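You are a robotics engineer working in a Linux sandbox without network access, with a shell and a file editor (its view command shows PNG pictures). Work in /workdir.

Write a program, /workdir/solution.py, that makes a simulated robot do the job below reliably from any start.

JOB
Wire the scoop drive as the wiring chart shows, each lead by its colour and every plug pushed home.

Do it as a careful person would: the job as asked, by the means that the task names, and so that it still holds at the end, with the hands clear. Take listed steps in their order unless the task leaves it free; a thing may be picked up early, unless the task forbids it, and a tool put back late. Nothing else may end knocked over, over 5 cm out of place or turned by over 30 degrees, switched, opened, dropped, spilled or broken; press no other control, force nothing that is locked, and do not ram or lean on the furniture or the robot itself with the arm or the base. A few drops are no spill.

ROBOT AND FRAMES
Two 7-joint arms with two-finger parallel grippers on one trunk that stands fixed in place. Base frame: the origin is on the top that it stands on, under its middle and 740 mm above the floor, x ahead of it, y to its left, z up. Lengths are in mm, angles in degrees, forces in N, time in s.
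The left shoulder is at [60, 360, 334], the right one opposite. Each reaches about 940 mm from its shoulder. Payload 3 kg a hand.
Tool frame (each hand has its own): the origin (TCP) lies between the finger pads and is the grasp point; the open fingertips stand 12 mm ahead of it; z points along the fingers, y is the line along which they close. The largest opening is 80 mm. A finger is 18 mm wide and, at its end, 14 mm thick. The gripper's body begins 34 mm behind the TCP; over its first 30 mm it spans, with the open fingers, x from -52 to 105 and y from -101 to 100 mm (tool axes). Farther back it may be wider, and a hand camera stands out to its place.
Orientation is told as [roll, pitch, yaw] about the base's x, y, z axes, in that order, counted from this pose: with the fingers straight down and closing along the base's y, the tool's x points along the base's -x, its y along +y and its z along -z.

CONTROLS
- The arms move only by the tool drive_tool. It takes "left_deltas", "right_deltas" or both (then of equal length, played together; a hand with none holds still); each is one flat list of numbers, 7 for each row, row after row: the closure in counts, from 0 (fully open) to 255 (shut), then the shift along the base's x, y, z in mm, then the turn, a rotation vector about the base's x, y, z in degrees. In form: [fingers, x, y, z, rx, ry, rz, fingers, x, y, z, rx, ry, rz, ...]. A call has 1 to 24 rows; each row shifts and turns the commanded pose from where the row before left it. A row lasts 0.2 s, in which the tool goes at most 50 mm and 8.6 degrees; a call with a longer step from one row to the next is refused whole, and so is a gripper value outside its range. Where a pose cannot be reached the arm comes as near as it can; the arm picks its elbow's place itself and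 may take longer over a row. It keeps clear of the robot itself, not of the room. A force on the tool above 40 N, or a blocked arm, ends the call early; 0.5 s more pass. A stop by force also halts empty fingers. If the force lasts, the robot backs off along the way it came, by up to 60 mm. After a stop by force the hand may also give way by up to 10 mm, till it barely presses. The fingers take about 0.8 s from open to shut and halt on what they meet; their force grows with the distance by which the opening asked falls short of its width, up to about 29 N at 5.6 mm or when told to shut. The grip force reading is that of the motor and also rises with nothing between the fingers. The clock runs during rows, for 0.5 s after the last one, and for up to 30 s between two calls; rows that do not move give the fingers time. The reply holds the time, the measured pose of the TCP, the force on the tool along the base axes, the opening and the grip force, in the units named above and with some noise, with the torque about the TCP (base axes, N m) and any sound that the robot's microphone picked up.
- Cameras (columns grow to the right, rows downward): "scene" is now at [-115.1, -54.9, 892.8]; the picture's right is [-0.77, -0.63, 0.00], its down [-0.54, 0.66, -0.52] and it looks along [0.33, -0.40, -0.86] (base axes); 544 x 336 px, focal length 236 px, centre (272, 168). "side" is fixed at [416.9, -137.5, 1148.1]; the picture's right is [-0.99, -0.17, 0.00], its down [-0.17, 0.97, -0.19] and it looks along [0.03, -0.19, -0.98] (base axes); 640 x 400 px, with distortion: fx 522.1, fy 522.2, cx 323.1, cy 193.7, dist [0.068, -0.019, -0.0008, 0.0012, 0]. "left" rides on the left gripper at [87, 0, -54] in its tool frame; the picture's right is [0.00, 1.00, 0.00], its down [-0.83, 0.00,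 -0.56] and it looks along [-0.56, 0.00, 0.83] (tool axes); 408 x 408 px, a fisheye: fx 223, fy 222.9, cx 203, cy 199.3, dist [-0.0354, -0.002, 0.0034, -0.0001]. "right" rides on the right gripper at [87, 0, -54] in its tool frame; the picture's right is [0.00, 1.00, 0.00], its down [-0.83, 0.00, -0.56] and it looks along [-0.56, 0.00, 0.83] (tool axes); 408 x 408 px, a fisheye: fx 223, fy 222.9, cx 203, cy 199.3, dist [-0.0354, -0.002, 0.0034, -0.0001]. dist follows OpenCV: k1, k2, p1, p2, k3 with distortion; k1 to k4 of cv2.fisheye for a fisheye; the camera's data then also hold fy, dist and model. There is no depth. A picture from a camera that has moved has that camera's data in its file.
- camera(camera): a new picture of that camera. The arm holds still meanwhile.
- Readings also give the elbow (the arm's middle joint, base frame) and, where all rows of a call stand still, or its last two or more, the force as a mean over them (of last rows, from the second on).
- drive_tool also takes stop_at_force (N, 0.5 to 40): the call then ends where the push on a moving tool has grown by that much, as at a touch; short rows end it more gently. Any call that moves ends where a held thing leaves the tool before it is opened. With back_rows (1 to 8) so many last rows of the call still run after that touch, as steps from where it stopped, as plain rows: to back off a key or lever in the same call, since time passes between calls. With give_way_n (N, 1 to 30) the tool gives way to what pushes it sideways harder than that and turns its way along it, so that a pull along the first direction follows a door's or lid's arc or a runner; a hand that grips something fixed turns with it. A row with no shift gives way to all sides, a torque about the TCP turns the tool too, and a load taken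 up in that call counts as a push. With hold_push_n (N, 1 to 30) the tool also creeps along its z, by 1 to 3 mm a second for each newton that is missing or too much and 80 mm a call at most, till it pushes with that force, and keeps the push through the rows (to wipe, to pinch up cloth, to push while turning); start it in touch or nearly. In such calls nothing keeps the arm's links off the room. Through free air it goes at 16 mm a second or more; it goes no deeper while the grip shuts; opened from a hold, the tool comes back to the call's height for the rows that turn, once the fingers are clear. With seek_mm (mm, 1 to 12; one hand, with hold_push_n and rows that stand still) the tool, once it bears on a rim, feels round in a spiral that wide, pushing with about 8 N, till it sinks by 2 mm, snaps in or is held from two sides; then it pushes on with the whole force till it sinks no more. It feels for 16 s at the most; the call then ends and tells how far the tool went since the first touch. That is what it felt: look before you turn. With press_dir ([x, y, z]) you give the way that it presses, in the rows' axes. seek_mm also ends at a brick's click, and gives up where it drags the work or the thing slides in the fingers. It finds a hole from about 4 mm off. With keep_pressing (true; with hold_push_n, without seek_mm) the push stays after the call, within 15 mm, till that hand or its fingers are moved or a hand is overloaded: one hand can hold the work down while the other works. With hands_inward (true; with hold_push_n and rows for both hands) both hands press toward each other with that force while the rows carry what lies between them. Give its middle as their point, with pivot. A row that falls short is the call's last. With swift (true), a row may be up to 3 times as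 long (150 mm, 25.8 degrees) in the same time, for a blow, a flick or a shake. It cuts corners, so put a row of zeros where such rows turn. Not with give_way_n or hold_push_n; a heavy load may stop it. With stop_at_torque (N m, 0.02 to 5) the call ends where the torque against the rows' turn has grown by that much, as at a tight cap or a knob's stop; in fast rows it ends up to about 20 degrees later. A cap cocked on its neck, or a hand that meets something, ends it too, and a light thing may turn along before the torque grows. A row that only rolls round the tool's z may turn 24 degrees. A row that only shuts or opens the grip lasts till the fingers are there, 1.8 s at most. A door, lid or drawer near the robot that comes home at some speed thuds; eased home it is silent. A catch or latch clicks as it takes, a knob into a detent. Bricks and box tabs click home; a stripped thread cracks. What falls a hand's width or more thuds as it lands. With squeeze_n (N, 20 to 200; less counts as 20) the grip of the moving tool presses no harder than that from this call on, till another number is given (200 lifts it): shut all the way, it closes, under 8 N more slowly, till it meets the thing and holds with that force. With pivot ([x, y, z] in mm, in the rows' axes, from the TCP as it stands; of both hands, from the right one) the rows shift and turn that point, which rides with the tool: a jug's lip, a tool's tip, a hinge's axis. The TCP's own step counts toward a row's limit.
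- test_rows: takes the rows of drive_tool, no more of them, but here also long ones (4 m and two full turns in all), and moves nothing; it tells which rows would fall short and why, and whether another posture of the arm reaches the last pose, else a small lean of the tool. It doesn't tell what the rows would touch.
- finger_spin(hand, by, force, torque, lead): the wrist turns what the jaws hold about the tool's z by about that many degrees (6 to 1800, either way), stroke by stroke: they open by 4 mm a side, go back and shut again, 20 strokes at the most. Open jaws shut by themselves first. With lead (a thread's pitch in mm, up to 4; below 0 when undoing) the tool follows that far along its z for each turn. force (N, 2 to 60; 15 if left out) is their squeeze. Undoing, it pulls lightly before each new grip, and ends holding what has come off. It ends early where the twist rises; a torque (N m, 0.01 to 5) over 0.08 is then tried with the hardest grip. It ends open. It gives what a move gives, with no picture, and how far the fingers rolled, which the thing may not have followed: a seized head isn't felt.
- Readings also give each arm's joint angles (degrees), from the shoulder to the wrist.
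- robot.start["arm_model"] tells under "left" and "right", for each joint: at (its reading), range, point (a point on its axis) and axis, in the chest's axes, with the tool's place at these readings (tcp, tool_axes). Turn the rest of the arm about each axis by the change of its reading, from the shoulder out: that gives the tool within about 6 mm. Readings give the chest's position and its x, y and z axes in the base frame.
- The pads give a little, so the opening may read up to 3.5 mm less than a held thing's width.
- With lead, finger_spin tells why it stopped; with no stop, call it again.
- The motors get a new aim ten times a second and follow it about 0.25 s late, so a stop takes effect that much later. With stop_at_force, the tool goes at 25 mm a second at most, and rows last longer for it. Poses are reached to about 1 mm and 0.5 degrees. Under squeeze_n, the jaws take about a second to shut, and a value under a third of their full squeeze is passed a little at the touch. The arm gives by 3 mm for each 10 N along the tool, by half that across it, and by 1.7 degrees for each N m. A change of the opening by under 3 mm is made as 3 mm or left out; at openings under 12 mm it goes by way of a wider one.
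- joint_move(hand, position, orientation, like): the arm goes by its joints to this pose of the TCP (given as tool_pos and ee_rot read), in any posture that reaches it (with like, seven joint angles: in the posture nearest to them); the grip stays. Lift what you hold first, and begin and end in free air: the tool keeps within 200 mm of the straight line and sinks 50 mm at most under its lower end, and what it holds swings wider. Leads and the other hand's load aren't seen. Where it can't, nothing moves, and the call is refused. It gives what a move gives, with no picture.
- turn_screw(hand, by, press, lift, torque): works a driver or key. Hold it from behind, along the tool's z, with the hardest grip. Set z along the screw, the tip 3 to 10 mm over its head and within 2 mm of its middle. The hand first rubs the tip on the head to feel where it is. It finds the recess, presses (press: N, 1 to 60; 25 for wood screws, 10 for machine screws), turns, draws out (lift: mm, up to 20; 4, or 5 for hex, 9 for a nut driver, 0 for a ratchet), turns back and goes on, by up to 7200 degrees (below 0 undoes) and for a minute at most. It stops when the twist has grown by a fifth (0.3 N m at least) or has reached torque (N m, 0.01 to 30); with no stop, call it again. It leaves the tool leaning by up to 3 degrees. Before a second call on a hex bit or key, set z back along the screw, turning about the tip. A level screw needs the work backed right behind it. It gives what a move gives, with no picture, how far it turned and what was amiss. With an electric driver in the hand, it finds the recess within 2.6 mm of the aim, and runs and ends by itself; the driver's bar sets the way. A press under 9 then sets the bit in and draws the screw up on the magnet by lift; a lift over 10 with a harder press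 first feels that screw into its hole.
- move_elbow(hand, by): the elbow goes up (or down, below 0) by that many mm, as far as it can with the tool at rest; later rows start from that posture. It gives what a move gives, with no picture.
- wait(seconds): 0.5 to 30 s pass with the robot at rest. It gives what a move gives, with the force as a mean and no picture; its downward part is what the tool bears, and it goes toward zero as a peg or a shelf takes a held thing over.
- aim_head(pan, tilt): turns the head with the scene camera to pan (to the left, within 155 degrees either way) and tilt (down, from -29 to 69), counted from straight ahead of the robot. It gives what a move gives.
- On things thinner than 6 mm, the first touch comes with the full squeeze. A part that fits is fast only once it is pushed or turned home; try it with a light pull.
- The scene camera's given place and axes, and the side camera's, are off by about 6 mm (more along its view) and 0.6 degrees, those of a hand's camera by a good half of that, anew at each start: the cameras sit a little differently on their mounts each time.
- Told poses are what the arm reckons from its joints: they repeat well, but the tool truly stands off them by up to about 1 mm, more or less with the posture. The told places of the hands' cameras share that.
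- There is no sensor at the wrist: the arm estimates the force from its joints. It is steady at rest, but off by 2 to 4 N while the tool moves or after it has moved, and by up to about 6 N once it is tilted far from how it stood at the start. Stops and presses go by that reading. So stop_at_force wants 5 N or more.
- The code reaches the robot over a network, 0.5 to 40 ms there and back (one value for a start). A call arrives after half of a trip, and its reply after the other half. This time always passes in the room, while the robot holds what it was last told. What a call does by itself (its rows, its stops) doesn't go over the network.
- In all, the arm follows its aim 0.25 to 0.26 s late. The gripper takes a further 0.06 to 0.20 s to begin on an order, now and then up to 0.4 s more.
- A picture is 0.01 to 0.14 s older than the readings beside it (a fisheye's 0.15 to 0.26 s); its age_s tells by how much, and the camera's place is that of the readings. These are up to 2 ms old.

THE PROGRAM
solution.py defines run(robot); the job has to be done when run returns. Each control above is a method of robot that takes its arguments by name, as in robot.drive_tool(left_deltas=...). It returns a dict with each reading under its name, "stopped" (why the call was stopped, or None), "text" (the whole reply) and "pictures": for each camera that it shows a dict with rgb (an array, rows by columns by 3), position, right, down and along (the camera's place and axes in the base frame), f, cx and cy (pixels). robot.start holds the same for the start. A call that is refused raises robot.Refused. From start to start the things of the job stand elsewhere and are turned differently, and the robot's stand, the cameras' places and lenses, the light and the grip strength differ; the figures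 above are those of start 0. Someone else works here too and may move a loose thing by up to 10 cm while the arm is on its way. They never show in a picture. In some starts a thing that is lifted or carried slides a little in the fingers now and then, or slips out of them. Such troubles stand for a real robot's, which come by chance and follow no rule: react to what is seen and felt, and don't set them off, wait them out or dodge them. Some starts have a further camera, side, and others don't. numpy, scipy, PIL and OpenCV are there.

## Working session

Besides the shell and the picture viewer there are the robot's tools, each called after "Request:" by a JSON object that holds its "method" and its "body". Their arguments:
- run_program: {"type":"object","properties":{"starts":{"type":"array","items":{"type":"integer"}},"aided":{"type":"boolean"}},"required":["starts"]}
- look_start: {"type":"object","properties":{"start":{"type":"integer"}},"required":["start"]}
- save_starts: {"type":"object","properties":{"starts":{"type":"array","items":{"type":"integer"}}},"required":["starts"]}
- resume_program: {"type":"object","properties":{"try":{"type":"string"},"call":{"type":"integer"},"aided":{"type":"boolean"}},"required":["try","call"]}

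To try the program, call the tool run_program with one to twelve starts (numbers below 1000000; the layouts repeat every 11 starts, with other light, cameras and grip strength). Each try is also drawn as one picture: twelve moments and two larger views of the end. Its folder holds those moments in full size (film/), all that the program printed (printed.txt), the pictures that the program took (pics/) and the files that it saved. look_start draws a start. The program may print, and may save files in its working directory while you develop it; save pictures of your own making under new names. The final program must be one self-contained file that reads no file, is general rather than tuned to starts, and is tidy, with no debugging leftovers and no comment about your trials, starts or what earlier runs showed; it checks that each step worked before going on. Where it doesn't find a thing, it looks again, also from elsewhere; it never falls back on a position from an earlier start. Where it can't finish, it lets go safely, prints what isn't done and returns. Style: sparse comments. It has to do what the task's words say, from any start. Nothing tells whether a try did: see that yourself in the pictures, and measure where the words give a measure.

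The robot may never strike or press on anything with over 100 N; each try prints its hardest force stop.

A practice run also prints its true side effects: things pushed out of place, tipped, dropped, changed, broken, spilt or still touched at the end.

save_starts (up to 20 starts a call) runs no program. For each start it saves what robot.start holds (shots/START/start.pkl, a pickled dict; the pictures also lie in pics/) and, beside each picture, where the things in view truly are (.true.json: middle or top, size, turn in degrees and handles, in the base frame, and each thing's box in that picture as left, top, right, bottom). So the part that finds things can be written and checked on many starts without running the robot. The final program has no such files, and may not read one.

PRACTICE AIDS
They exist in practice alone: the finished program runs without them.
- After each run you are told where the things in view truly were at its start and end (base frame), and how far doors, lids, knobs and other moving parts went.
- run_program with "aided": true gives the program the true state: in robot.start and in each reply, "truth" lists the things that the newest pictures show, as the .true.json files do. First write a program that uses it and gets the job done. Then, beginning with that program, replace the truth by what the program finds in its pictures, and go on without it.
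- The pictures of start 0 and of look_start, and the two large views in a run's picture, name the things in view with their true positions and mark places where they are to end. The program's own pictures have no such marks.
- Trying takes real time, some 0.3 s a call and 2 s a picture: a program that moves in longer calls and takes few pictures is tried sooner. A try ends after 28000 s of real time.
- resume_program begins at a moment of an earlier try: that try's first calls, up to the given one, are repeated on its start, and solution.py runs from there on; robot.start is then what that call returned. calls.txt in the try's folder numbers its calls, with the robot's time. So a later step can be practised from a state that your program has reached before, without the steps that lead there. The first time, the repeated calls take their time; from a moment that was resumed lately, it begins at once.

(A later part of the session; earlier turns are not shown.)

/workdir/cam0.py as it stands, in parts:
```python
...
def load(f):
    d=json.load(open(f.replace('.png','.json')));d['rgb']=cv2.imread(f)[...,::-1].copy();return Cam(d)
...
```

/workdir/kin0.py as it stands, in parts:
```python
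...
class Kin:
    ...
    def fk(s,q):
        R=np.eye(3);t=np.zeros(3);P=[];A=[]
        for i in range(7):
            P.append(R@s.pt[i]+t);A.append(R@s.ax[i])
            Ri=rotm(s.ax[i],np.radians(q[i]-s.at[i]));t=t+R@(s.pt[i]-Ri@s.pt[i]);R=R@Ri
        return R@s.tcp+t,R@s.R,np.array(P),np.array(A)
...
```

```bash
cd /workdir && cat > el2.py <<'E'
import glob,re,sys,pickle,json,numpy as np
from kin0 import Kin
np.set_printoptions(precision=0,suppress=True,linewidth=200)
st=pickle.load(open('shots/0/start.pkl','rb'));K=Kin(st,'left')
for r in sys.argv[1:]:
    o=[];lay=int(r.split('start')[1])%11
    for l in open(r+'/log.txt'):
        if not l.startswith('left '): continue
        a=re.findall(r'\[([-\d., ]+)\]',l[l.index('}'):]);q=np.array(a[3].split(),float)
        p,R,P,A=K.fk(q);w=P[5]
        z=A[4]*np.sign(A[4]@(w-P[3]));y=A[5];x=np.cross(y,z)
        c={1:(512,37,1),2:(490,-16,0),3:(518,38,0)}.get(lay,(490,34,0))
        if 'blocked' in l and len([1 for t in o if t[-1]]): c=(472,43,9)
        u=np.array([np.cos(np.radians(c[2])),np.sin(np.radians(c[2])),0])
        top=np.array([c[0],c[1]-14,279.])+np.arange(-210,210,5.)[:,None]*u
        L=(top-w)@np.array([x,y,z]).T
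        d=np.hypot(L[:,0],L[:,1])+np.abs(L[:,2]-L[:,2].clip(-384,0));k=d.argmin()
        e=top-P[3];de=np.linalg.norm(e-(e@A[3]).clip(-60,60)[:,None]*A[3],axis=1)
        o.append((min(d[k],de.min()),'fore %.0f'%d[k],L[k],'elbow %.0f'%de.min(),p,q,'blocked' in l))
    b=[x for x in o if x[-1]];o.sort(key=lambda x:x[0])
    for x in o[:1]+b: print(r[5:],*x[1:])
E
python el2.py runs/033* runs/02[5-9]*
```

```text
033_start107 fore 79 [  72.   31. -199.] elbow 170 [ 430. -283.   14.] [ 37.  65.  30.  73. -23.  48. -74.] False
033_start107 fore 128 [ 127.   17. -292.] elbow 98 [ 301. -419.   84.] [ 54.  71.  36.  53. -37.  56.  -8.] True
033_start107 fore 115 [ 115.   -2. -276.] elbow 121 [ 298. -328.  132.] [ 38.  77.  72.  60. -68.  93.   4.] True
033_start107 fore 123 [ 122.   -5. -272.] elbow 116 [ 292. -421.  119.] [  48.   72.   50.   55.  -50.   61. -182.] True
033_start107 fore 114 [ 114.    1. -269.] elbow 115 [ 305. -415.   73.] [ 54.  71.  34.  54. -34.  54. -10.] True
033_start107 fore 124 [ 124.   -6. -272.] elbow 116 [ 300. -419.  122.] [  48.   72.   50.   54.  -50.   62. -182.] True
033_start107 fore 126 [ 126.   -1. -273.] elbow 122 [ 298. -338.  129.] [ 41.  74.  65.  58. -62.  89.   3.] True
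033_start107 fore 111 [ 111.    1. -276.] elbow 121 [ 293. -340.  135.] [  37.   78.   74.   61.  -69.   90. -160.] True
033_start107 fore 112 [ 112.   -0. -269.] elbow 115 [ 301. -415.   68.] [ 54.  71.  34.  55. -35.  53. -10.] True
033_start107 fore 118 [ 118.    1. -276.] elbow 123 [ 296. -330.  142.] [ 37.  77.  74.  61. -69.  93.   5.] True
033_start107 fore 120 [ 120.   -6. -269.] elbow 119 [ 301. -418.  115.] [  47.   72.   50.   56.  -51.   60. -182.] True
033_start107 fore 104 [ 104.    2. -284.] elbow 112 [ 301. -347.  123.] [  40.   79.   72.   56.  -69.   90. -164.] True
033_start107 fore 119 [ 119.    1. -278.] elbow 118 [ 294. -344.  132.] [  40.   76.   69.   58.  -65.   89. -168.] True
025_start0 fore 112 [ 112.   -5. -278.] elbow 106 [ 323. -369.   10.] [  54.   70.   28.   62.  -41.   52. -112.] False
025_start2 fore 54 [  47.   27. -118.] elbow 268 [ 149. -219.   45.] [ 27.  56.  52. 110. -32.  46.   3.] False
025_start6 fore 103 [ 93.  45. -82.] elbow 303 [ 248. -167.   39.] [ 51.  35.  19. 118. -22.  37.  -4.] False
025_start7 fore 111 [102.  44. -82.] elbow 303 [ 256. -167.   44.] [ 52.  35.  18. 116. -21.  41.  -5.] False
026_start10 fore 112 [100.  50. -72.] elbow 313 [ 256. -170.   50.] [ 56.  33.  14. 118. -20.  37.  -5.] False
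026_start18 fore 165 [ 163.   24. -179.] elbow 216 [ 327. -270.   65.] [ 56.  50.  15.  83. -17.  59. -13.] False
026_start3 fore 117 [ 96.  67. -75.] elbow 312 [ 261. -163.   46.] [ 51.  34.  18. 118. -22.  38.  -4.] False
026_start4 fore 106 [ 106.   -6. -286.] elbow 98 [ 334. -374.   12.] [  54.   72.   29.   58.  -42.   54. -113.] False
026_start8 fore 108 [ 96.  49. -77.] elbow 308 [ 251. -169.   45.] [ 53.  34.  17. 118. -20.  37.  -6.] False
027_start12 fore 132 [  92.   94. -276.] elbow 112 [ 355. -372.   28.] [65. 72.  3. 48.  6. 60. 81.] False
027_start14 fore 120 [ 120.   -9. -206.] elbow 179 [ 362. -290.   14.] [ 48.  58.  23.  82. -38.  46. -85.] False
027_start18 fore 102 [  95.   38. -238.] elbow 124 [ 469. -275.   18.] [52. 69.  8. 54. -4. 64. 31.] False
027_start4 fore 110 [ 110.   -7. -282.] elbow 102 [ 338. -374.   17.] [  54.   71.   28.   59.  -41.   53. -115.] False
028_start18 fore 107 [ 98.  43. -76.] elbow 308 [ 253. -166.   46.] [ 52.  34.  18. 118. -23.  38.  -4.] False
028_start4 fore 106 [ 105.   -7. -277.] elbow 107 [ 351. -365.   13.] [  52.   71.   29.   60.  -42.   53. -116.] False
029_start100 fore 145 [ 117.   85. -205.] elbow 185 [ 341. -305.   21.] [62. 57.  5. 77.  4. 49. 65.] False
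029_start101 fore 60 [  47.   36. -118.] elbow 270 [ 143. -215.   42.] [ 29.  54.  50. 111. -30.  45.   2.] False
029_start102 fore 111 [ 111.   -7. -178.] elbow 206 [ 364. -256.   10.] [ 46.  54.  22.  90. -39.  43. -80.] False
029_start103 fore 98 [ 87.  45. -69.] elbow 316 [ 255. -171.   52.] [ 50.  33.  19. 120. -20.  33.  -9.] False
029_start104 fore 107 [ 98.  43. -76.] elbow 309 [ 252. -167.   48.] [ 51.  34.  19. 118. -23.  38.  -4.] False
029_start105 fore 108 [ 95.  51. -72.] elbow 313 [ 250. -164.   48.] [ 54.  33.  16. 119. -20.  37.  -5.] False
029_start106 fore 95 [ 94.  10. -90.] elbow 294 [ 256. -169.   43.] [ 38.  39.  32. 116. -36.  42.   5.] False
029_start107 fore 94 [  86.   37. -250.] elbow 109 [ 474. -279.   13.] [53. 72.  6. 49. -1. 66. 41.] False
029_start108 fore 108 [ 96.  49. -77.] elbow 308 [ 251. -169.   45.] [ 53.  34.  17. 118. -20.  37.  -5.] False
029_start109 fore 110 [ 96.  55. -79.] elbow 307 [ 240. -167.   39.] [ 55.  34.  16. 119. -22.  36.  -3.] False
029_start110 fore 107 [ 97.  45. -76.] elbow 308 [ 252. -166.   46.] [ 52.  34.  18. 118. -22.  38.  -4.] False
```

```bash
cd /workdir && ls && ls src && wc -l src/*.py && cat build.sh && cat src/_dbg.py
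```

```text
__pycache__
build.sh
cache
cam0.py
cb.py
cmp.py
collect.py
cr.py
dev.py
ed.py
el.py
el2.py
fc.py
fl.py
fl2.py
hv.py
kin0.py
lay.py
lay2.py
lg.sh
lib0.py
m180.py
mont.py
ob.py
old
pics
pp.py
rs.py
runs
shots
solution.py
src
start0
sv.py
t.py
t2.py
td.py
tl.py
tn.py
tr.py
tv.py
v
vs.py
x1.py
x2.py
x3.py
x4.py
x5.py
x6.py
x7.py
x8.py
x9.py
_dbg.py
a_cam.py
b_row.py
c_plug.py
d_arm.py
e_plan.py
f_job.py
   23 src/_dbg.py
  186 src/a_cam.py
  176 src/b_row.py
  200 src/c_plug.py
  109 src/d_arm.py
  368 src/e_plan.py
  500 src/f_job.py
 1562 total
#!/bin/bash
# usage: build.sh [extra]  -> solution.py with debug hooks
cd /workdir
cat src/[a-z]_*.py src/_dbg.py $1 > solution.py
python -m py_compile solution.py
import pickle, sys, re
np.set_printoptions(precision=1, suppress=True, linewidth=250)
_LOG = []
_DATA = []
def LOG(*a):
    if not _LOG: _LOG.append(open("log.txt", "w"))
    print(*a, file=_LOG[0], flush=True)
def notes(reply):
    return "t=%.0f " % reply.get("clock", -1) + " | ".join(l for l in reply["text"].split("\n") if not l.startswith(("chest", "head ", "clock", "left_", "right_")) and "allow" not in l)
def SAVE(arm, view, reply):
    view.truth = reply.get("truth", [])
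    view.n = len(_DATA)
    _DATA.append(1)
    with open("data.pkl", "ab") as f:
        pickle.dump(dict(hand=arm.name, pic=reply["pictures"][arm.name], pos=arm.pose.pos, axes=arm.pose.axes, opening=arm.opening, mount=arm.mount.copy(), truth=view.truth), f)
    LOG("look", view.n)
def TRUTH(view, plug):
    T = [t for t in view.truth if t["name"] == plug.colour + " plug"]
    if not T: return ""
    t = min(T, key=lambda t: np.linalg.norm(np.array(t["centre"]) - plug.pos))
    yaw = t["yaw"] + 90
    p = np.array(t["centre"]) + heading(yaw) * (12 - PLUG_SIZES[plug.colour][2]) / 2
    return "true %s yaw %.0f tilt %s %s" % (plug.pose.inverse().place(p), wrap(yaw - plug.yaw), t["tilt"], t["foot_top_z"])
```

```bash
cd /workdir && cat src/a_cam.py src/b_row.py
```

```text
"""Wire the scoop drive: find the sockets, read the chart, plug in both ends of every lead."""
import re
from collections import Counter
from dataclasses import dataclass
from itertools import combinations, product

import cv2
import numpy as np
from scipy import ndimage
from scipy.optimize import least_squares
from scipy.spatial.transform import Rotation
from scipy.special import expit

UP = np.array([0.0, 0.0, 1.0])
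TOOL_DOWN = np.diag([-1.0, 1.0, -1.0])
DEBUG = {}


def turn(axes, angles):
    return Rotation.from_euler(axes, angles, degrees=True).as_matrix()


def heading(yaw):
    return np.stack([np.cos(np.radians(yaw)), np.sin(np.radians(yaw)), np.zeros(np.shape(yaw))], -1)


def bearing(vector):
    return np.degrees(np.arctan2(vector[..., 1], vector[..., 0]))


def span(vector):
    """Length as seen from above."""
    return np.hypot(vector[..., 0], vector[..., 1])


def wrap(angle, middle=0.0):
    return (angle - middle + 180.0) % 360.0 - 180.0 + middle


def frame(yaw, pitch=0.0, roll=0.0):
    """Axes ahead, left and up of a thing that points along yaw, nose raised by pitch."""
    return turn("z", yaw) @ turn("x", roll) @ turn("y", -pitch)


def box(xs, ys, zs):
    return np.array([[x, y, z] for x in xs for y in ys for z in zs], float)


def sample(image, uv, border=cv2.BORDER_REPLICATE):
    uv = np.asarray(uv, np.float32)
    return cv2.remap(image, uv[..., 0], uv[..., 1], cv2.INTER_LINEAR, borderMode=border)


def blur(image, sigma):
    return cv2.GaussianBlur(image, (0, 0), sigma)


@dataclass
class Pose:
    pos: np.ndarray
    axes: np.ndarray

    def __matmul__(self, other):
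        return Pose(self.pos + self.axes @ other.pos, self.axes @ other.axes)

    def inverse(self):
        return Pose(-self.axes.T @ self.pos, self.axes.T)

    def place(self, points):
        return self.pos + np.asarray(points, float) @ self.axes.T

    def shifted(self, by):
        return Pose(self.pos + by, self.axes)

    def at_height(self, z):
        return self.shifted((z - self.pos[2]) * UP)


def tool(pos, yaw, lean=0.0, roll=0.0):
    """Fingers down, the camera trailing the given bearing, the wrist leaning back from it."""
    return Pose(np.array(pos, float), frame(yaw, lean, roll) @ TOOL_DOWN)


# ---------------------------------------------------------------- hand cameras

PAD_HALF_WIDTH, PAD_TIP, PAD_ROOT, PAD_THICKNESS = 8.75, 9.8, -3.0, 9.35


class View:
    """A fisheye picture of a hand camera; mount is its offset and twist in the tool frame."""

    def __init__(self, picture, tcp, axes, opening, mount):
        self.rgb = picture["rgb"].astype(np.float32)
        self.tcp, self.axes, self.opening, self.mount = np.array(tcp), axes, opening, mount
        self.told_place = np.array(picture["position"], float)
        self.told_axes = np.array([picture["right"], picture["down"], picture["along"]]).T
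        self.focal = np.array([picture["f"], picture.get("fy", picture["f"])])
        self.centre = np.array([picture["cx"], picture["cy"]])
        self.dist = np.array(picture["dist"], float)

    @property
    def place(self):
        return self.told_place + self.axes @ self.mount[:3]

    def project(self, points):
        twist = Rotation.from_rotvec(self.axes @ self.mount[3:], degrees=True).as_matrix()
        q = (np.asarray(points, float) - self.place) @ (twist @ self.told_axes)
        r = np.hypot(q[..., 0], q[..., 1]) + 1e-9
        angle = np.minimum(np.arctan2(r, q[..., 2]), 1.6)
        bent = angle * np.polyval(np.r_[self.dist[::-1], 1.0], angle * angle)
        return q[..., :2] * (bent / r)[..., None] * self.focal + self.centre

    def project_tool(self, points):
        return self.project(self.tcp + np.asarray(points, float) @ self.axes.T)

    def shows(self, point):
        return sample(self.free(), self.project([[point]]), cv2.BORDER_CONSTANT)[0, 0] > 0.5

    def free(self, margin=2):
        """Pixels that show the room, not the lens rim, the hand or its fingers."""
        mask = np.zeros(self.rgb.shape[:2], np.uint8)
        cv2.circle(mask, tuple(np.round(self.centre).astype(int)), int(1.03 * self.focal[0]), 1, -1)
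        rim = self.project_tool([[19.0, y, -33.0] for y in np.linspace(-110, 110, 23)])
        parts = [np.vstack([rim, [[rim[-1, 0], 1000], [rim[0, 0], 1000]]])]
        for side in (-1, 1):
            inner = self.opening / 2
            pad = box((-9, 9), (side * inner, side * (inner + 13)), (PAD_ROOT - 2, PAD_TIP))
            neck = np.vstack([box((-10, 10), (side * (inner + 6), side * (inner + 13)), (-1,)),
                              box((-11, 11), (side * (inner + 12), side * (inner + 27)), (-22, -36))])
            parts += [cv2.convexHull(self.project_tool(p).astype(np.float32))[:, 0] for p in (pad, neck)]
        for part in parts:
            cv2.fillPoly(mask, [np.round(part * 8).astype(np.int32)], 0, shift=3)
        return cv2.erode(mask, np.ones((2 * margin + 1,) * 2, np.uint8)).astype(np.float32)


def pad_edges(opening):
    """Points on the pads' tip and back edges, each with a neighbour on its bright side."""
    points, outside = [], []
    for side in (-1, 1):
        for t in np.linspace(0.25, 0.75, 5):
            points.append([PAD_HALF_WIDTH, side * (opening / 2 + t * PAD_THICKNESS), PAD_TIP])
            outside.append([0, 0, 0.5])
            points.append([PAD_HALF_WIDTH, side * (opening / 2 + PAD_THICKNESS),
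                           PAD_ROOT + t * (PAD_TIP - PAD_ROOT)])
            outside.append([0, side * 0.5, 0])
    return np.array(points), np.array(points) + outside


def find_pad_edges(views):
    """Measure the pads' edges; gives a function for their misfit under the present mount."""
    mount = views[0].mount
    seen = [(v, np.log(blur(v.rgb.mean(2), 0.6) + 8), *pad_edges(v.opening)) for v in views]
    grid = box(*[np.arange(-11.25, 11.3, 0.75)] * 3)[:, None]
    contrast = sum((sample(grey, v.project_tool(2 * out - on - grid))
                    - sample(grey, v.project_tool(3 * on - 2 * out - grid))).clip(-0.6, 0.6).sum(1)
                   for v, grey, on, out in seen)
    mount[:3] += grid[np.argmax(contrast), 0]
    steps = np.linspace(-3.5, 3.5, 29)
    edges = []
    for view, _, on, out in seen:
        uv = view.project_tool(on)
        normal = view.project_tool(out) - uv
        normal /= np.linalg.norm(normal, axis=1, keepdims=True)
        profile = sample(blur(view.rgb.mean(2), 0.7), uv[:, None] + steps[:, None] * normal[:, None])
        rise = np.gradient(profile, axis=1)
        weight = (rise - 0.5 * rise.max(1, keepdims=True)).clip(0) + 1e-9
        shift = (weight * steps).sum(1) / weight.sum(1)
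        edges.append((view, on, uv + shift[:, None] * normal, normal))
    return lambda: np.concatenate([((v.project_tool(on) - uv) * n).sum(1) for v, on, uv, n in edges])


def mount_prior(mount):
    return mount / np.array([4.0, 4.0, 4.0, 0.3, 0.3, 0.3])


def calibrate(views):
    """Set the camera's mount so that it sees the finger pads where they are."""
    mount = views[0].mount
    pad_misfit = find_pad_edges(views)

    def misfit(guess):
        mount[:] = guess
        return np.r_[pad_misfit() / 0.4, mount_prior(guess)]

    mount[:] = least_squares(misfit, mount.copy(), loss="soft_l1").x
    return pad_misfit


# ---------------------------------------------------------------- colours

HUES = {"red": (-25, 8), "orange": (9, 42), "green": (105, 175), "blue": (200, 245)}
COLOURS = (*HUES, "black")


def ramp(value, low, high):
    return np.clip((value - low) / (high - low), 0.0, 1.0)


def tints(ratio):
    """How strongly each pixel shows each lead's colour, given its ratio to the ground's colour."""
    hue = wrap(cv2.cvtColor(blur(ratio.astype(np.float32), 1.1), cv2.COLOR_RGB2HSV)[..., 0], 120.0)
    darkest, brightest = ratio.min(2), ratio.max(2)
    purity = (brightest - darkest) / np.maximum(1 - darkest, 0.2)
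    strength = ramp(darkest, 0.75, 0.42) * ramp(purity, 0.12, 0.28)
    found = {name: strength * ramp(hue, low - 4, low + 2) * ramp(hue, high + 4, high - 2)
             for name, (low, high) in HUES.items()}
    found["black"] = ramp(brightest, 0.72, 0.4) * (1 - sum(found.values())).clip(0)
    return {name: tint.astype(np.float32) for name, tint in found.items()}


# ---------------------------------------------------------------- modules and chart

@dataclass
class Row:
    """The modules' front face: y at x = 500, the bearing into them, the depth of table before them."""
    y: float
    yaw: float = 90.0
    depth: float = 0.0

    @property
    def inward(self):
        return heading(self.yaw)

    def point(self, x, gap=0.0, z=0.0):
        x, gap, z = (np.asarray(v, float)[..., None] for v in (x, gap, z))
        return [500.0, self.y, 0.0] + (x - 500.0) * heading(self.yaw - 90) - gap * self.inward + z * UP

    def gap(self, points):
        return (self.point(500.0) - points) @ self.inward


def face_picture(view, row, xs, zs):
    """The front faces seen square on, and where they are in view."""
    uv = view.project(row.point(xs[None], 0.0, zs[:, None]))
    return sample(view.rgb.mean(2), uv), sample(view.free(), uv, cv2.BORDER_CONSTANT)


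def find_row(views):
    """The upright plane on which the views agree best."""
    xs, zs = np.arange(60.0, 960.0, 2.5), np.arange(10.0, 66.0, 2.5)

    def agreement(row):
        details = []
        for view in views:
            grey, free = face_picture(view, row, xs, zs)
            detail = np.log((grey + 8) / (cv2.blur(grey, (11, 1)) + 8))
            details.append(detail / np.sqrt(blur(detail * detail, 4) + 1e-3) * free)
        return sum((a * b).sum() for a, b in combinations(details, 2))

    rough = max((Row(y) for y in np.arange(-280.0, -60.0, 4.0)), key=agreement)
    return max((Row(rough.y + dy, 90.0 + yaw) for dy in range(-8, 9, 2) for yaw in range(-4, 5)), key=agreement)


def table_depth(views, row):
    """How far from the face the table ends: the sharpest lasting change of shade and hue."""
    gaps = np.arange(150.0, 460.0, 1.5)
    steps = []
    for view in views:
        uv = view.project(row.point(view.place[0] + np.arange(-150.0, 150.0, 3.0)[None], gaps[:, None]))
        shade = ndimage.median_filter(np.log(sample(view.rgb, uv) + 8), (21, 1, 1))
        free = sample(view.free(6), uv, cv2.BORDER_CONSTANT)
        steps.append(((shade[6:] - shade[:-6]) * (free[6:] * free[:-6])[..., None]))
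    change = np.median(np.hstack(steps), axis=1)
    step = np.abs(change.mean(1)) + 3.0 * np.ptp(change, axis=1)
    DEBUG.update(step=step, gaps=gaps[3:-3])
    return gaps[3 + np.argmax(ndimage.gaussian_filter1d(step, 1.5))] if step.max() > 0.06 else gaps[-1]


def socket_match(view, row, xs, zs):
    """Likeness of each spot of the faces to a plate with a round, twin, flat or square hole."""
    pitch = xs[1] - xs[0]
    x, z = np.abs(np.meshgrid(np.arange(-15, 15.1, pitch), np.arange(-12, 12.1, pitch)))
    holes = (3.5 - np.hypot(x, z), 2.8 - np.hypot(x - 4.7, z),
             np.minimum(6.8 - x, 3.0 - z), np.minimum(6.8 - x, 4.9 - z))
    casing = expit(np.maximum(x - 12.0, z - 10.0) / 0.7)
    templates = [-(expit(hole / 0.7) + shade * casing) for hole in holes for shade in (0.05, 0.4, 0.9)]
    grey, free = face_picture(view, row, xs, zs)
    match = np.max([cv2.matchTemplate(grey, t.astype(np.float32), cv2.TM_CCOEFF_NORMED) for t in templates], 0)
    return np.pad(match, [(n // 2, n // 2) for n in x.shape]), cv2.erode(free, np.ones(x.shape))


def sight_socket(view, row, x, z, bare=0.9):
    """Where on the faces the view shows the socket that is expected near (x, z), or None."""
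    steps = np.arange(-22.0, 22.1, 1 / 3)
    match, free = socket_match(view, row, x + steps, z + steps)
    i, j = np.unravel_index(np.argmax(match), match.shape)
    if match[i, j] < 0.75 or free[i, j] < bare:
        return None
    return row.point(x + steps[j], 0.0, z + steps[i])


def find_sockets(views, row, pad_misfit):
    """Adjust the row and the camera's mount to all sightings; gives the sockets in their order."""
    xs, zs = np.arange(40.0, 980.0), np.arange(4.0, 62.0)
    matches = []
    for view in views:
        match, free = socket_match(view, row, xs, zs)
        matches.append(ndimage.maximum_filter(match * free * (np.linalg.norm(row.point(xs) - view.place, axis=1) < 360), 5))
    response = blur(np.max(matches, 0).clip(0) ** 2, 1.0)
    line = int(np.argmax((response ** 2).sum(1)))
    along = response[line]
    peaks = np.flatnonzero(along == ndimage.maximum_filter1d(along, 61))
    peaks = np.sort(peaks[np.argsort(-along[peaks])[:2 * len(COLOURS)]])
    DEBUG.update(along=along, peaks=peaks)
    if len(peaks) < 2 * len(COLOURS) or along[peaks].min() < 0.4:
        return None
    mount = views[0].mount
    state = np.r_[mount, row.y, row.yaw, zs[line], xs[peaks]]

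    def sockets(guess):
        mount[:], row.y, row.yaw = guess[:6], guess[6], guess[7]
        return row.point(guess[9:], 0.0, guess[8])

    def misfit(guess):
        places = sockets(guess)
        errors = [view.project(places[k]) - uv for view, k, uv in sightings]
        return np.r_[np.ravel(errors) / 0.6, pad_misfit() / 0.6, mount_prior(mount)]

    for _ in range(2):
        sightings = [(view, k, sight_socket(view, row, x, state[8])) for view in views
                     for k, x in enumerate(state[9:]) if np.linalg.norm(row.point(x) - view.place) < 360]
        sightings = [(view, k, view.project(spot)) for view, k, spot in sightings if spot is not None]
        if len({k for _, k, _ in sightings}) < len(peaks):
            return None
        state = least_squares(misfit, state, loss="soft_l1").x
        places = sockets(state)
    DEBUG.update(err=misfit(state)[:2 * len(sightings)] * 0.6)
    return places


def ink_colour(absorbed):
    """The lead colour of a printed line, from the shares of red, green and blue that it takes."""
    ratio = 1 - 0.7 * absorbed / absorbed.max()
    hue, saturation, _ = cv2.cvtColor(ratio.astype(np.float32)[None, None], cv2.COLOR_RGB2HSV)[0, 0]
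    if saturation < 0.24:
        return "black"
    return min(HUES, key=lambda name: max(HUES[name][0] - wrap(hue, 120.0), wrap(hue, 120.0) - HUES[name][1]))


def read_chart(view, row):
    """Each colour's two terminals, counted from the left, read along the row of stems."""
    xs, heights = np.arange(200.0, 820.0), np.arange(290.0, 90.0, -1.0)
    terminals = 2 * len(COLOURS)
    readings = Counter()
    for skew in (0.0, 0.02, -0.02):
        zs = heights[:, None] + skew * (xs - 500.0)
        chart = cv2.blur(sample(view.rgb, view.project(row.point(xs[None], -100.0 - 0.25 * zs, zs))), (3, 3))
        paper = cv2.morphologyEx(chart, cv2.MORPH_CLOSE, np.ones((1, 21)))
        for line in 1 - chart / (paper + 1e-3):
            spans = [s for s, in ndimage.find_objects(ndimage.label(line.max(1) > 0.25)[0])]
            spans = [s for s in spans if 3 <= s.stop - s.start <= 14]
            for first in range(len(spans) - terminals + 1):
                stems = spans[first:first + terminals]
                spacing = np.diff([s.start + s.stop for s in stems])
                if spacing.max() < 2.2 * spacing.min():
                    order = tuple(ink_colour(line[max(s.start - 3, 0):s.stop + 3].sum(0)) for s in stems)
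                    readings[order] += all(order.count(name) == 2 for name in COLOURS)
    DEBUG.update(votes=+readings, n=len(readings))
    for order, votes in readings.most_common(1):
        if votes >= 6:
            return {name: [k for k in range(terminals) if order[k] == name] for name in COLOURS}
    return None
```

```bash
cd /workdir && cat src/c_plug.py
```

```text
# ---------------------------------------------------------------- plugs

# Width and height of a plug's body and the length of its nose.
PLUG_SIZES = {"red": (13, 13, 10), "orange": (13, 13, 10), "green": (17, 11, 9),
              "blue": (16, 14, 13), "black": (19, 12, 12)}
BODY_HALF = 13.0
# Weights of red, green and blue in the contrast of a plug with what is round it.
CONTRASTS = {"red": (0.5, -0.6, -0.5), "orange": (0.7, -0.2, -0.9), "green": (-0.9, 0.7, -0.3),
             "blue": (-0.8, -0.2, 0.6), "black": (-0.5, -0.5, -0.4)}
ON_TABLE = np.array([[1, 0, 0, 0, 0, 0], [0, 1, 0, 0, 0, 0], [0, 0, 0, 0, 0, 2.5]])
IN_SOCKET = np.array([[1, 0, 0, 0, 0, 0], [0, 0.3, 0, 0, 0, 0]])


@dataclass
class Plug:
    colour: str
    pose: Pose
    score: float = 0.0

    @property
    def pos(self):
        return self.pose.pos

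    @property
    def yaw(self):
        return bearing(self.pose.axes[:, 0])


def lying(colour, pos, yaw):
    return Pose(np.array([pos[0], pos[1], PLUG_SIZES[colour][1] / 2]), frame(yaw))


def outline(view, colour, pose):
    """Points of the plug that lie on its outline in the view, and the outward normals there."""
    half = np.array([BODY_HALF, *np.array(PLUG_SIZES[colour][:2]) / 2])
    corners = np.vstack([box((-1, 1), (-1, 1), (-1, 1)) * (half - 0.9 * (1 - axis)) for axis in np.eye(3)])
    uv = view.project(pose.place(corners))
    order = cv2.convexHull(uv.astype(np.float32), returnPoints=False)[:, 0]
    points, normals = [], []
    for a, b in zip(order, np.roll(order, -1)):
        edge = uv[b] - uv[a]
        length = np.linalg.norm(edge)
        count = int(length * np.linalg.norm(pose.pos - view.place) / view.focal[0] / 1.5)
        for share in (np.arange(count) + 0.5) / max(count, 1):
            points.append(corners[a] + share * (corners[b] - corners[a]))
            normals.append([edge[1] / length, -edge[0] / length])
    across = np.cross([1.0, 0.0, 0.0], pose.inverse().place(view.place))
    across /= np.linalg.norm(across)
    for back, radius in zip(np.linspace(15.0, 27.0, 9), np.linspace(3.8, 2.4, 9)):
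        for side in (across, -across):
            point = side * radius - [back, 0.0, 0.0]
            on, out = view.project(pose.place([point, point + side]))
            if cv2.pointPolygonTest(uv[order].astype(np.float32), tuple(on), True) < -1.0:
                points.append(point)
                normals.append((out - on) / np.linalg.norm(out - on))
    return np.array(points), np.array(normals)


def fit_plug(views, colour, pose, freedoms=ON_TABLE, steps=(1.5, 0.6, 0.25)):
    """Move the plug, within the given twists, till its outline shows the most contrast."""
    pictures = []
    for view in views:
        rgb, free = blur(view.rgb, 0.6), view.free(1)
        others = tints(rgb / np.median(rgb[free > 0], 0))
        own = 1 - sum(others[name] for name in HUES if name != colour).clip(0, 1)
        pictures.append((view, rgb + 6.0, free, own))
    for step in steps:
        twists = step * np.array(list(product(range(-4, 5), repeat=len(freedoms))), float) @ freedoms
        turns = Rotation.from_rotvec(twists[:, 3:], degrees=True).as_matrix()
        total, count = 0.0, 0.0
        for view, rgb, free, own in pictures:
            points, normals = outline(view, colour, pose)
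            uv = view.project(pose.place(points @ turns.transpose(0, 2, 1) + twists[:, None, :3]))
            reach = normals * max(1.0, step * view.focal[0] / np.linalg.norm(pose.pos - view.place))
            inside, outside = sample(rgb, uv - reach), sample(rgb, uv + reach)
            contrast = (2 * (inside - outside) / (inside + outside)) @ np.array(CONTRASTS[colour])
            seen = sample(free, uv[None, len(uv) // 2], cv2.BORDER_CONSTANT)
            total = total + (np.tanh(contrast / 0.45) * sample(own, uv - 2 * reach) * seen).sum(1)
            count += seen.sum()
        best = np.argmax(total)
        pose = pose @ Pose(twists[best, :3], turns[best])
    return Plug(colour, pose, total[best] / max(count, 25.0))


def ground_ratio(rgb, weight, reach):
    """Each pixel over the colour of the plain ground near it; reach is in pixels."""
    small_rgb, small_weight = (cv2.resize(a, None, fx=0.25, fy=0.25, interpolation=cv2.INTER_AREA)
                               for a in (rgb + 1, weight))
    ground = np.median(small_rgb[small_weight >= 0.5 * small_weight.max()], 0)
    for least in (0.45, 0.7, 0.85):
        ratio = small_rgb / ground
        plain = small_weight * ramp(ratio.mean(2), least - 0.1, least) * (np.ptp(ratio, axis=2) < 0.2) + 1e-5
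        ground = blur(plain[..., None] * small_rgb, reach / 4) / blur(plain, reach / 4)[..., None]
    return rgb / cv2.resize(ground, rgb.shape[1::-1])


def fit_cable(view, colour, pose):
    """The pose moved sideways and turned till it lies on the cable; from above it, height does not matter."""
    tint = tints(ground_ratio(view.rgb, view.free(), 30))[colour] * view.free()
    stencil = box(np.arange(-14.0, 15.0, 4.0), (0, -1.5, 1.5, -6, 6), [0])
    poses = [pose @ Pose(np.array([0.0, aside, 0.0]), frame(bend))
             for aside in np.arange(-16.0, 17.0) for bend in np.arange(-24.0, 25.0, 6.0)]
    shades = sample(tint, view.project([p.place(stencil) for p in poses]))
    scores = shades @ np.tile([0.4, 0.3, 0.3, -0.5, -0.5], 8) / 8
    return Plug(colour, poses[np.argmax(scores)], scores.max())


class Plan:
    """Map of the leads' colours on the table in front of the modules."""
    PITCH, WEST, HEIGHT = 1.5, -70.0, 5.0

    def __init__(self, views, row):
        self.views, self.row = views, row
        xs, gaps = np.arange(self.WEST, 1050.0, self.PITCH), np.arange(0.0, row.depth, self.PITCH)
        self.points = row.point(xs[None], gaps[:, None], self.HEIGHT)
        layers, weights = [], []
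        for view in views:
            uv = view.project(self.points)
            ranges = np.linalg.norm(self.points - view.place, axis=2)
            free = sample(view.free(), uv, cv2.BORDER_CONSTANT) * (gaps > 3)[:, None]
            free *= ranges < min(4.0 * view.place[2], 560.0)
            found = tints(ground_ratio(sample(view.rgb, uv), free, 22))
            layers.append(np.array([found[name] for name in COLOURS]))
            weights.append(free * (560.0 / ranges) ** 8)
        total = np.sum(weights, 0)
        self.seen = (total > 0.5).astype(np.float32)
        mixed = sum(layer * weight for layer, weight in zip(layers, weights)) / (total + 1e-3)
        self.tint = dict(zip(COLOURS, mixed.astype(np.float32)))
        bodies = {name: ramp(blur(tint, 3.0 / self.PITCH), 0.7, 0.9) * (gaps > 14.0)[:, None]
                  for name, tint in self.tint.items()}
        self.obstacles = {name: sum(bodies.values()) - bodies[name] for name in COLOURS}
        self.litter = {name: blur(sum(self.tint.values()) - self.tint[name] + 2.0 * self.obstacles[name], 11.0 / self.PITCH)
                       for name in COLOURS}

    def read(self, layer, points):
        """Values of a layer at points of the table."""
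        along = (points - self.row.point(self.WEST)) @ heading(self.row.yaw - 90)
        uv = np.stack([along, self.row.gap(points)], -1) / self.PITCH
        return ndimage.map_coordinates(layer, uv.reshape(-1, 2).T[::-1], order=1).reshape(along.shape)

    def best_outline(self, colour, centre):
        """The pose near the centre at which a body, bare on three sides, trails a cable."""
        half = PLUG_SIZES[colour][0] / 2
        parts = ((box(np.linspace(-10, 10, 5), np.linspace(2 - half, half - 2, 4), [0]), 1.0),
                 (box(np.linspace(-12, 12, 5), (-half - 5, half + 5), [0]), -0.7),
                 (box((20, 25), (-4, 0, 4), [0]), -0.5),
                 (box((-18, -22, -26, -30), [0], [0]), 0.4),
                 (box((-22, -27), (-9, 9), [0]), -0.3))
        yaws = np.arange(0.0, 360.0, 10.0)
        spots = centre + box(*[np.arange(-8.0, 8.1, 2.0)] * 2, [0])
        axes = np.array([frame(yaw).T for yaw in yaws])
        score = sum(weight * self.read(self.tint[colour], spots[:, None, None] + points @ axes).mean(2)
                    for points, weight in parts)
        i, j = np.unravel_index(np.argmax(score), score.shape)
        return Plug(colour, lying(colour, spots[i], yaws[j]), score[i, j])

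    def cable(self, plug, back):
        """How plainly the plug's cable shows that far behind it, and the bearing from there to the plug."""
        bends = np.arange(-36.0, 37.0, 2.0)
        tint = self.read(self.tint[plug.colour], plug.pos - back * heading(plug.yaw + bends))
        return tint.max(), plug.yaw + bends[np.argmax(tint - 0.002 * np.abs(bends))]

    def tail(self, plug):
        return np.mean([self.cable(plug, back)[0] for back in (24.0, 32.0, 40.0, 48.0)])

    def lies_over(self, colour, plug):
        """Whether the lead of that colour lies across the plug or the first stretch of its cable."""
        line = lying(plug.colour, plug.pos, self.cable(plug, 45.0)[1])
        points = line.place(box(np.arange(-56.0, 11.0, 2.0), (-12, -3, 0, 3, 12), [0])).reshape(-1, 5, 3)
        over, own = self.read(self.tint[colour], points), self.read(self.tint[plug.colour], points)
        return over.max(0).min() > 0.5 and (over[:, 2] - own[:, 1:4].max(1)).max() > 0.2

    def strands(self, colour):
        """Points at which the lead's bare cable shows plainly, and its bearing there."""
        tint, yaws = self.tint[colour], np.arange(0.0, 180.0, 10.0)
        points = self.points[blur(tint, 1.0) > 0.5][::3]
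        stencil = box(np.arange(-15.0, 16.0, 5.0), (0, -7, 7), [0]) @ np.array([frame(yaw).T for yaw in yaws])
        score = self.read(tint, points[:, None, None] + stencil) @ np.tile([1.0, -1.0, -1.0], 7) / 7
        plain = score.max(1) > 0.6
        return points[plain], yaws[score.argmax(1)[plain]]

    def plugs(self, colour, most=2):
        """The loose plugs of one colour, the surest first."""
        tint = self.tint[colour]
        blob = blur(tint, 4.0 / self.PITCH) - blur(tint, 14.0 / self.PITCH)
        peaks = np.argwhere((blob == ndimage.maximum_filter(blob, 13)) & (blob > 0.3))
        peaks = sorted(map(tuple, peaks), key=lambda peak: -blob[peak])[:8]
        found = []
        for rough in sorted((self.best_outline(colour, self.points[p]) for p in peaks), key=lambda p: -p.score):
            views = [v for v in self.views if v.shows(rough.pos)]
            if rough.score < 0.8 or not views or any(np.linalg.norm(rough.pos - p.pos) < 14 for p in found):
                continue
            view = min(views, key=lambda v: np.linalg.norm(v.place - rough.pos))
            plug = max((fit_plug([view], colour, lying(colour, rough.pos, rough.yaw + flip), steps=(1.3, 0.4))
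                        for flip in (0, 180)), key=lambda p: p.score + 0.6 * self.tail(p))
            if plug.score > 0.5:
                found.append(Plug(colour, plug.pose, plug.score + rough.score))
        return sorted(found, key=lambda p: -p.score)[:most]
```

```bash
cd /workdir && cat src/d_arm.py
```

```text
# ---------------------------------------------------------------- arms

SHOULDERS = {"left": np.array([60.0, 360.0, 0.0]), "right": np.array([60.0, -360.0, 0.0])}
# The wrist turns this far either way from a yaw that leads the arm's own bearing.
YAW_LEAD, YAW_RANGE = {"left": -45.0, "right": 45.0}, 164.0


def sounds(reply):
    return re.findall(r"\w+", " ".join(re.findall(r"heard:(.*)", reply.get("text", ""))))


class Arm:
    def __init__(self, robot, name):
        self.robot, self.name = robot, name
        self.mount = np.zeros(6)
        self.closure = 0.0
        self.heard = set()
        self.read(robot.start)

    def read(self, reply):
        self.pose = Pose(np.array(reply[f"{self.name}_tool_pos"], float),
                         turn("xyz", reply[f"{self.name}_ee_rot"]) @ TOOL_DOWN)
        self.opening = reply[f"{self.name}_opening"]
        self.joints = np.array(reply[f"{self.name}_joint angles"], float)
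        self.reply = reply
        self.heard.update(sounds(reply))
        return reply

    def yaw(self, pose):
        return wrap(bearing(pose.axes[:, 1]) - 90.0, bearing(pose.pos - SHOULDERS[self.name]) + YAW_LEAD[self.name])

    def rows(self, poses, step, swing):
        """Rows through the poses; the hand turns by way of the middle of its range."""
        rows, last = [], self.pose
        for goal in poses:
            start, yaws = last, (self.yaw(last), self.yaw(goal))
            first, final = (turn("z", -yaw) @ pose.axes for yaw, pose in zip(yaws, (start, goal)))
            tilt = Rotation.from_matrix(final @ first.T).as_rotvec(degrees=True)
            angle = abs(yaws[1] - yaws[0]) + np.linalg.norm(tilt)
            count = int(np.ceil(max(np.linalg.norm(goal.pos - start.pos) / step, angle / swing, 1)))
            for share in np.arange(1, count + 1) / count:
                axes = Rotation.from_rotvec(share * tilt, degrees=True).as_matrix() @ first
                now = Pose(start.pos + share * (goal.pos - start.pos),
                           turn("z", yaws[0] + share * (yaws[1] - yaws[0])) @ axes)
                spin = Rotation.from_matrix(now.axes @ last.axes.T).as_rotvec(degrees=True)
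                rows.append([self.closure, *(now.pos - last.pos), *spin])
                last = now
        return rows

    def deltas(self, rows):
        return {f"{self.name}_deltas": [float(v) for row in rows for v in row]}

    def drive(self, rows, **options):
        reply = self.read(self.robot.drive_tool(**self.deltas(rows), **options))
        LOG(self.name, len(rows), options, self.pose.pos, reply[f"{self.name}_ee_rot"], self.opening,
            reply[f"{self.name}_force"], self.joints.round(), reply["stopped"], notes(reply))
        return reply

    def still(self, count):
        return [[self.closure, 0, 0, 0, 0, 0, 0]] * count

    def move(self, *poses, step=45.0, rest=0, opening=None, **options):
        """Go through the poses; tells whether the hand has arrived at the last one."""
        if opening is not None:
            self.closure = 255.0 * (1 - opening / 80.0)
        rows = self.rows(poses, step, 8.4) + self.still(rest)
        for first in range(0, len(rows), 24):
            if self.drive(rows[first:first + 24], **options)["stopped"]:
                return False
        return not poses or self.is_at(poses[-1], 4.0)

    def is_at(self, pose, tolerance):
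        angle = np.degrees(Rotation.from_matrix(pose.axes @ self.pose.axes.T).magnitude())
        return np.linalg.norm(pose.pos - self.pose.pos) < tolerance and angle < tolerance

    def reaches(self, *poses):
        try:
            text = self.robot.test_rows(**self.deltas(self.rows(poses, 300.0, 45.0)))["text"]
        except self.robot.Refused:
            return False
        LOG("test", poses[-1].pos, text[:200])
        return "every row is in reach" in text

    def jump(self, pose):
        """Go by the joints, into the plain posture with the elbow straight above the arm's line."""
        azimuth = bearing(pose.pos - SHOULDERS[self.name])
        side = np.sign(YAW_LEAD[self.name])
        like = [side * azimuth, 0.0, 0.0, 115.0, 0.0, 65.0, side * (azimuth - self.yaw(pose))]
        angles = Rotation.from_matrix(pose.axes @ TOOL_DOWN).as_euler("xyz", degrees=True)
        try:
            self.read(self.robot.joint_move(hand=self.name, position=pose.pos.tolist(),
                                            orientation=angles.tolist(), like=[float(q) for q in like]))
        except self.robot.Refused as why:
            LOG("REFUSED", why)
            return False
        LOG("jump", self.name, self.pose.pos, self.joints.round(), self.reply["stopped"], notes(self.reply))
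        return self.is_at(pose, 6.0)

    def straighten(self):
        if abs(self.joints[2]) > 20.0 or abs(self.joints[4]) > 45.0:
            self.jump(self.pose)

    def look(self):
        reply = self.robot.camera(camera=self.name)
        view = View(reply["pictures"][self.name], self.pose.pos, self.pose.axes, self.opening, self.mount)
        SAVE(self, view, reply)
        return view
```

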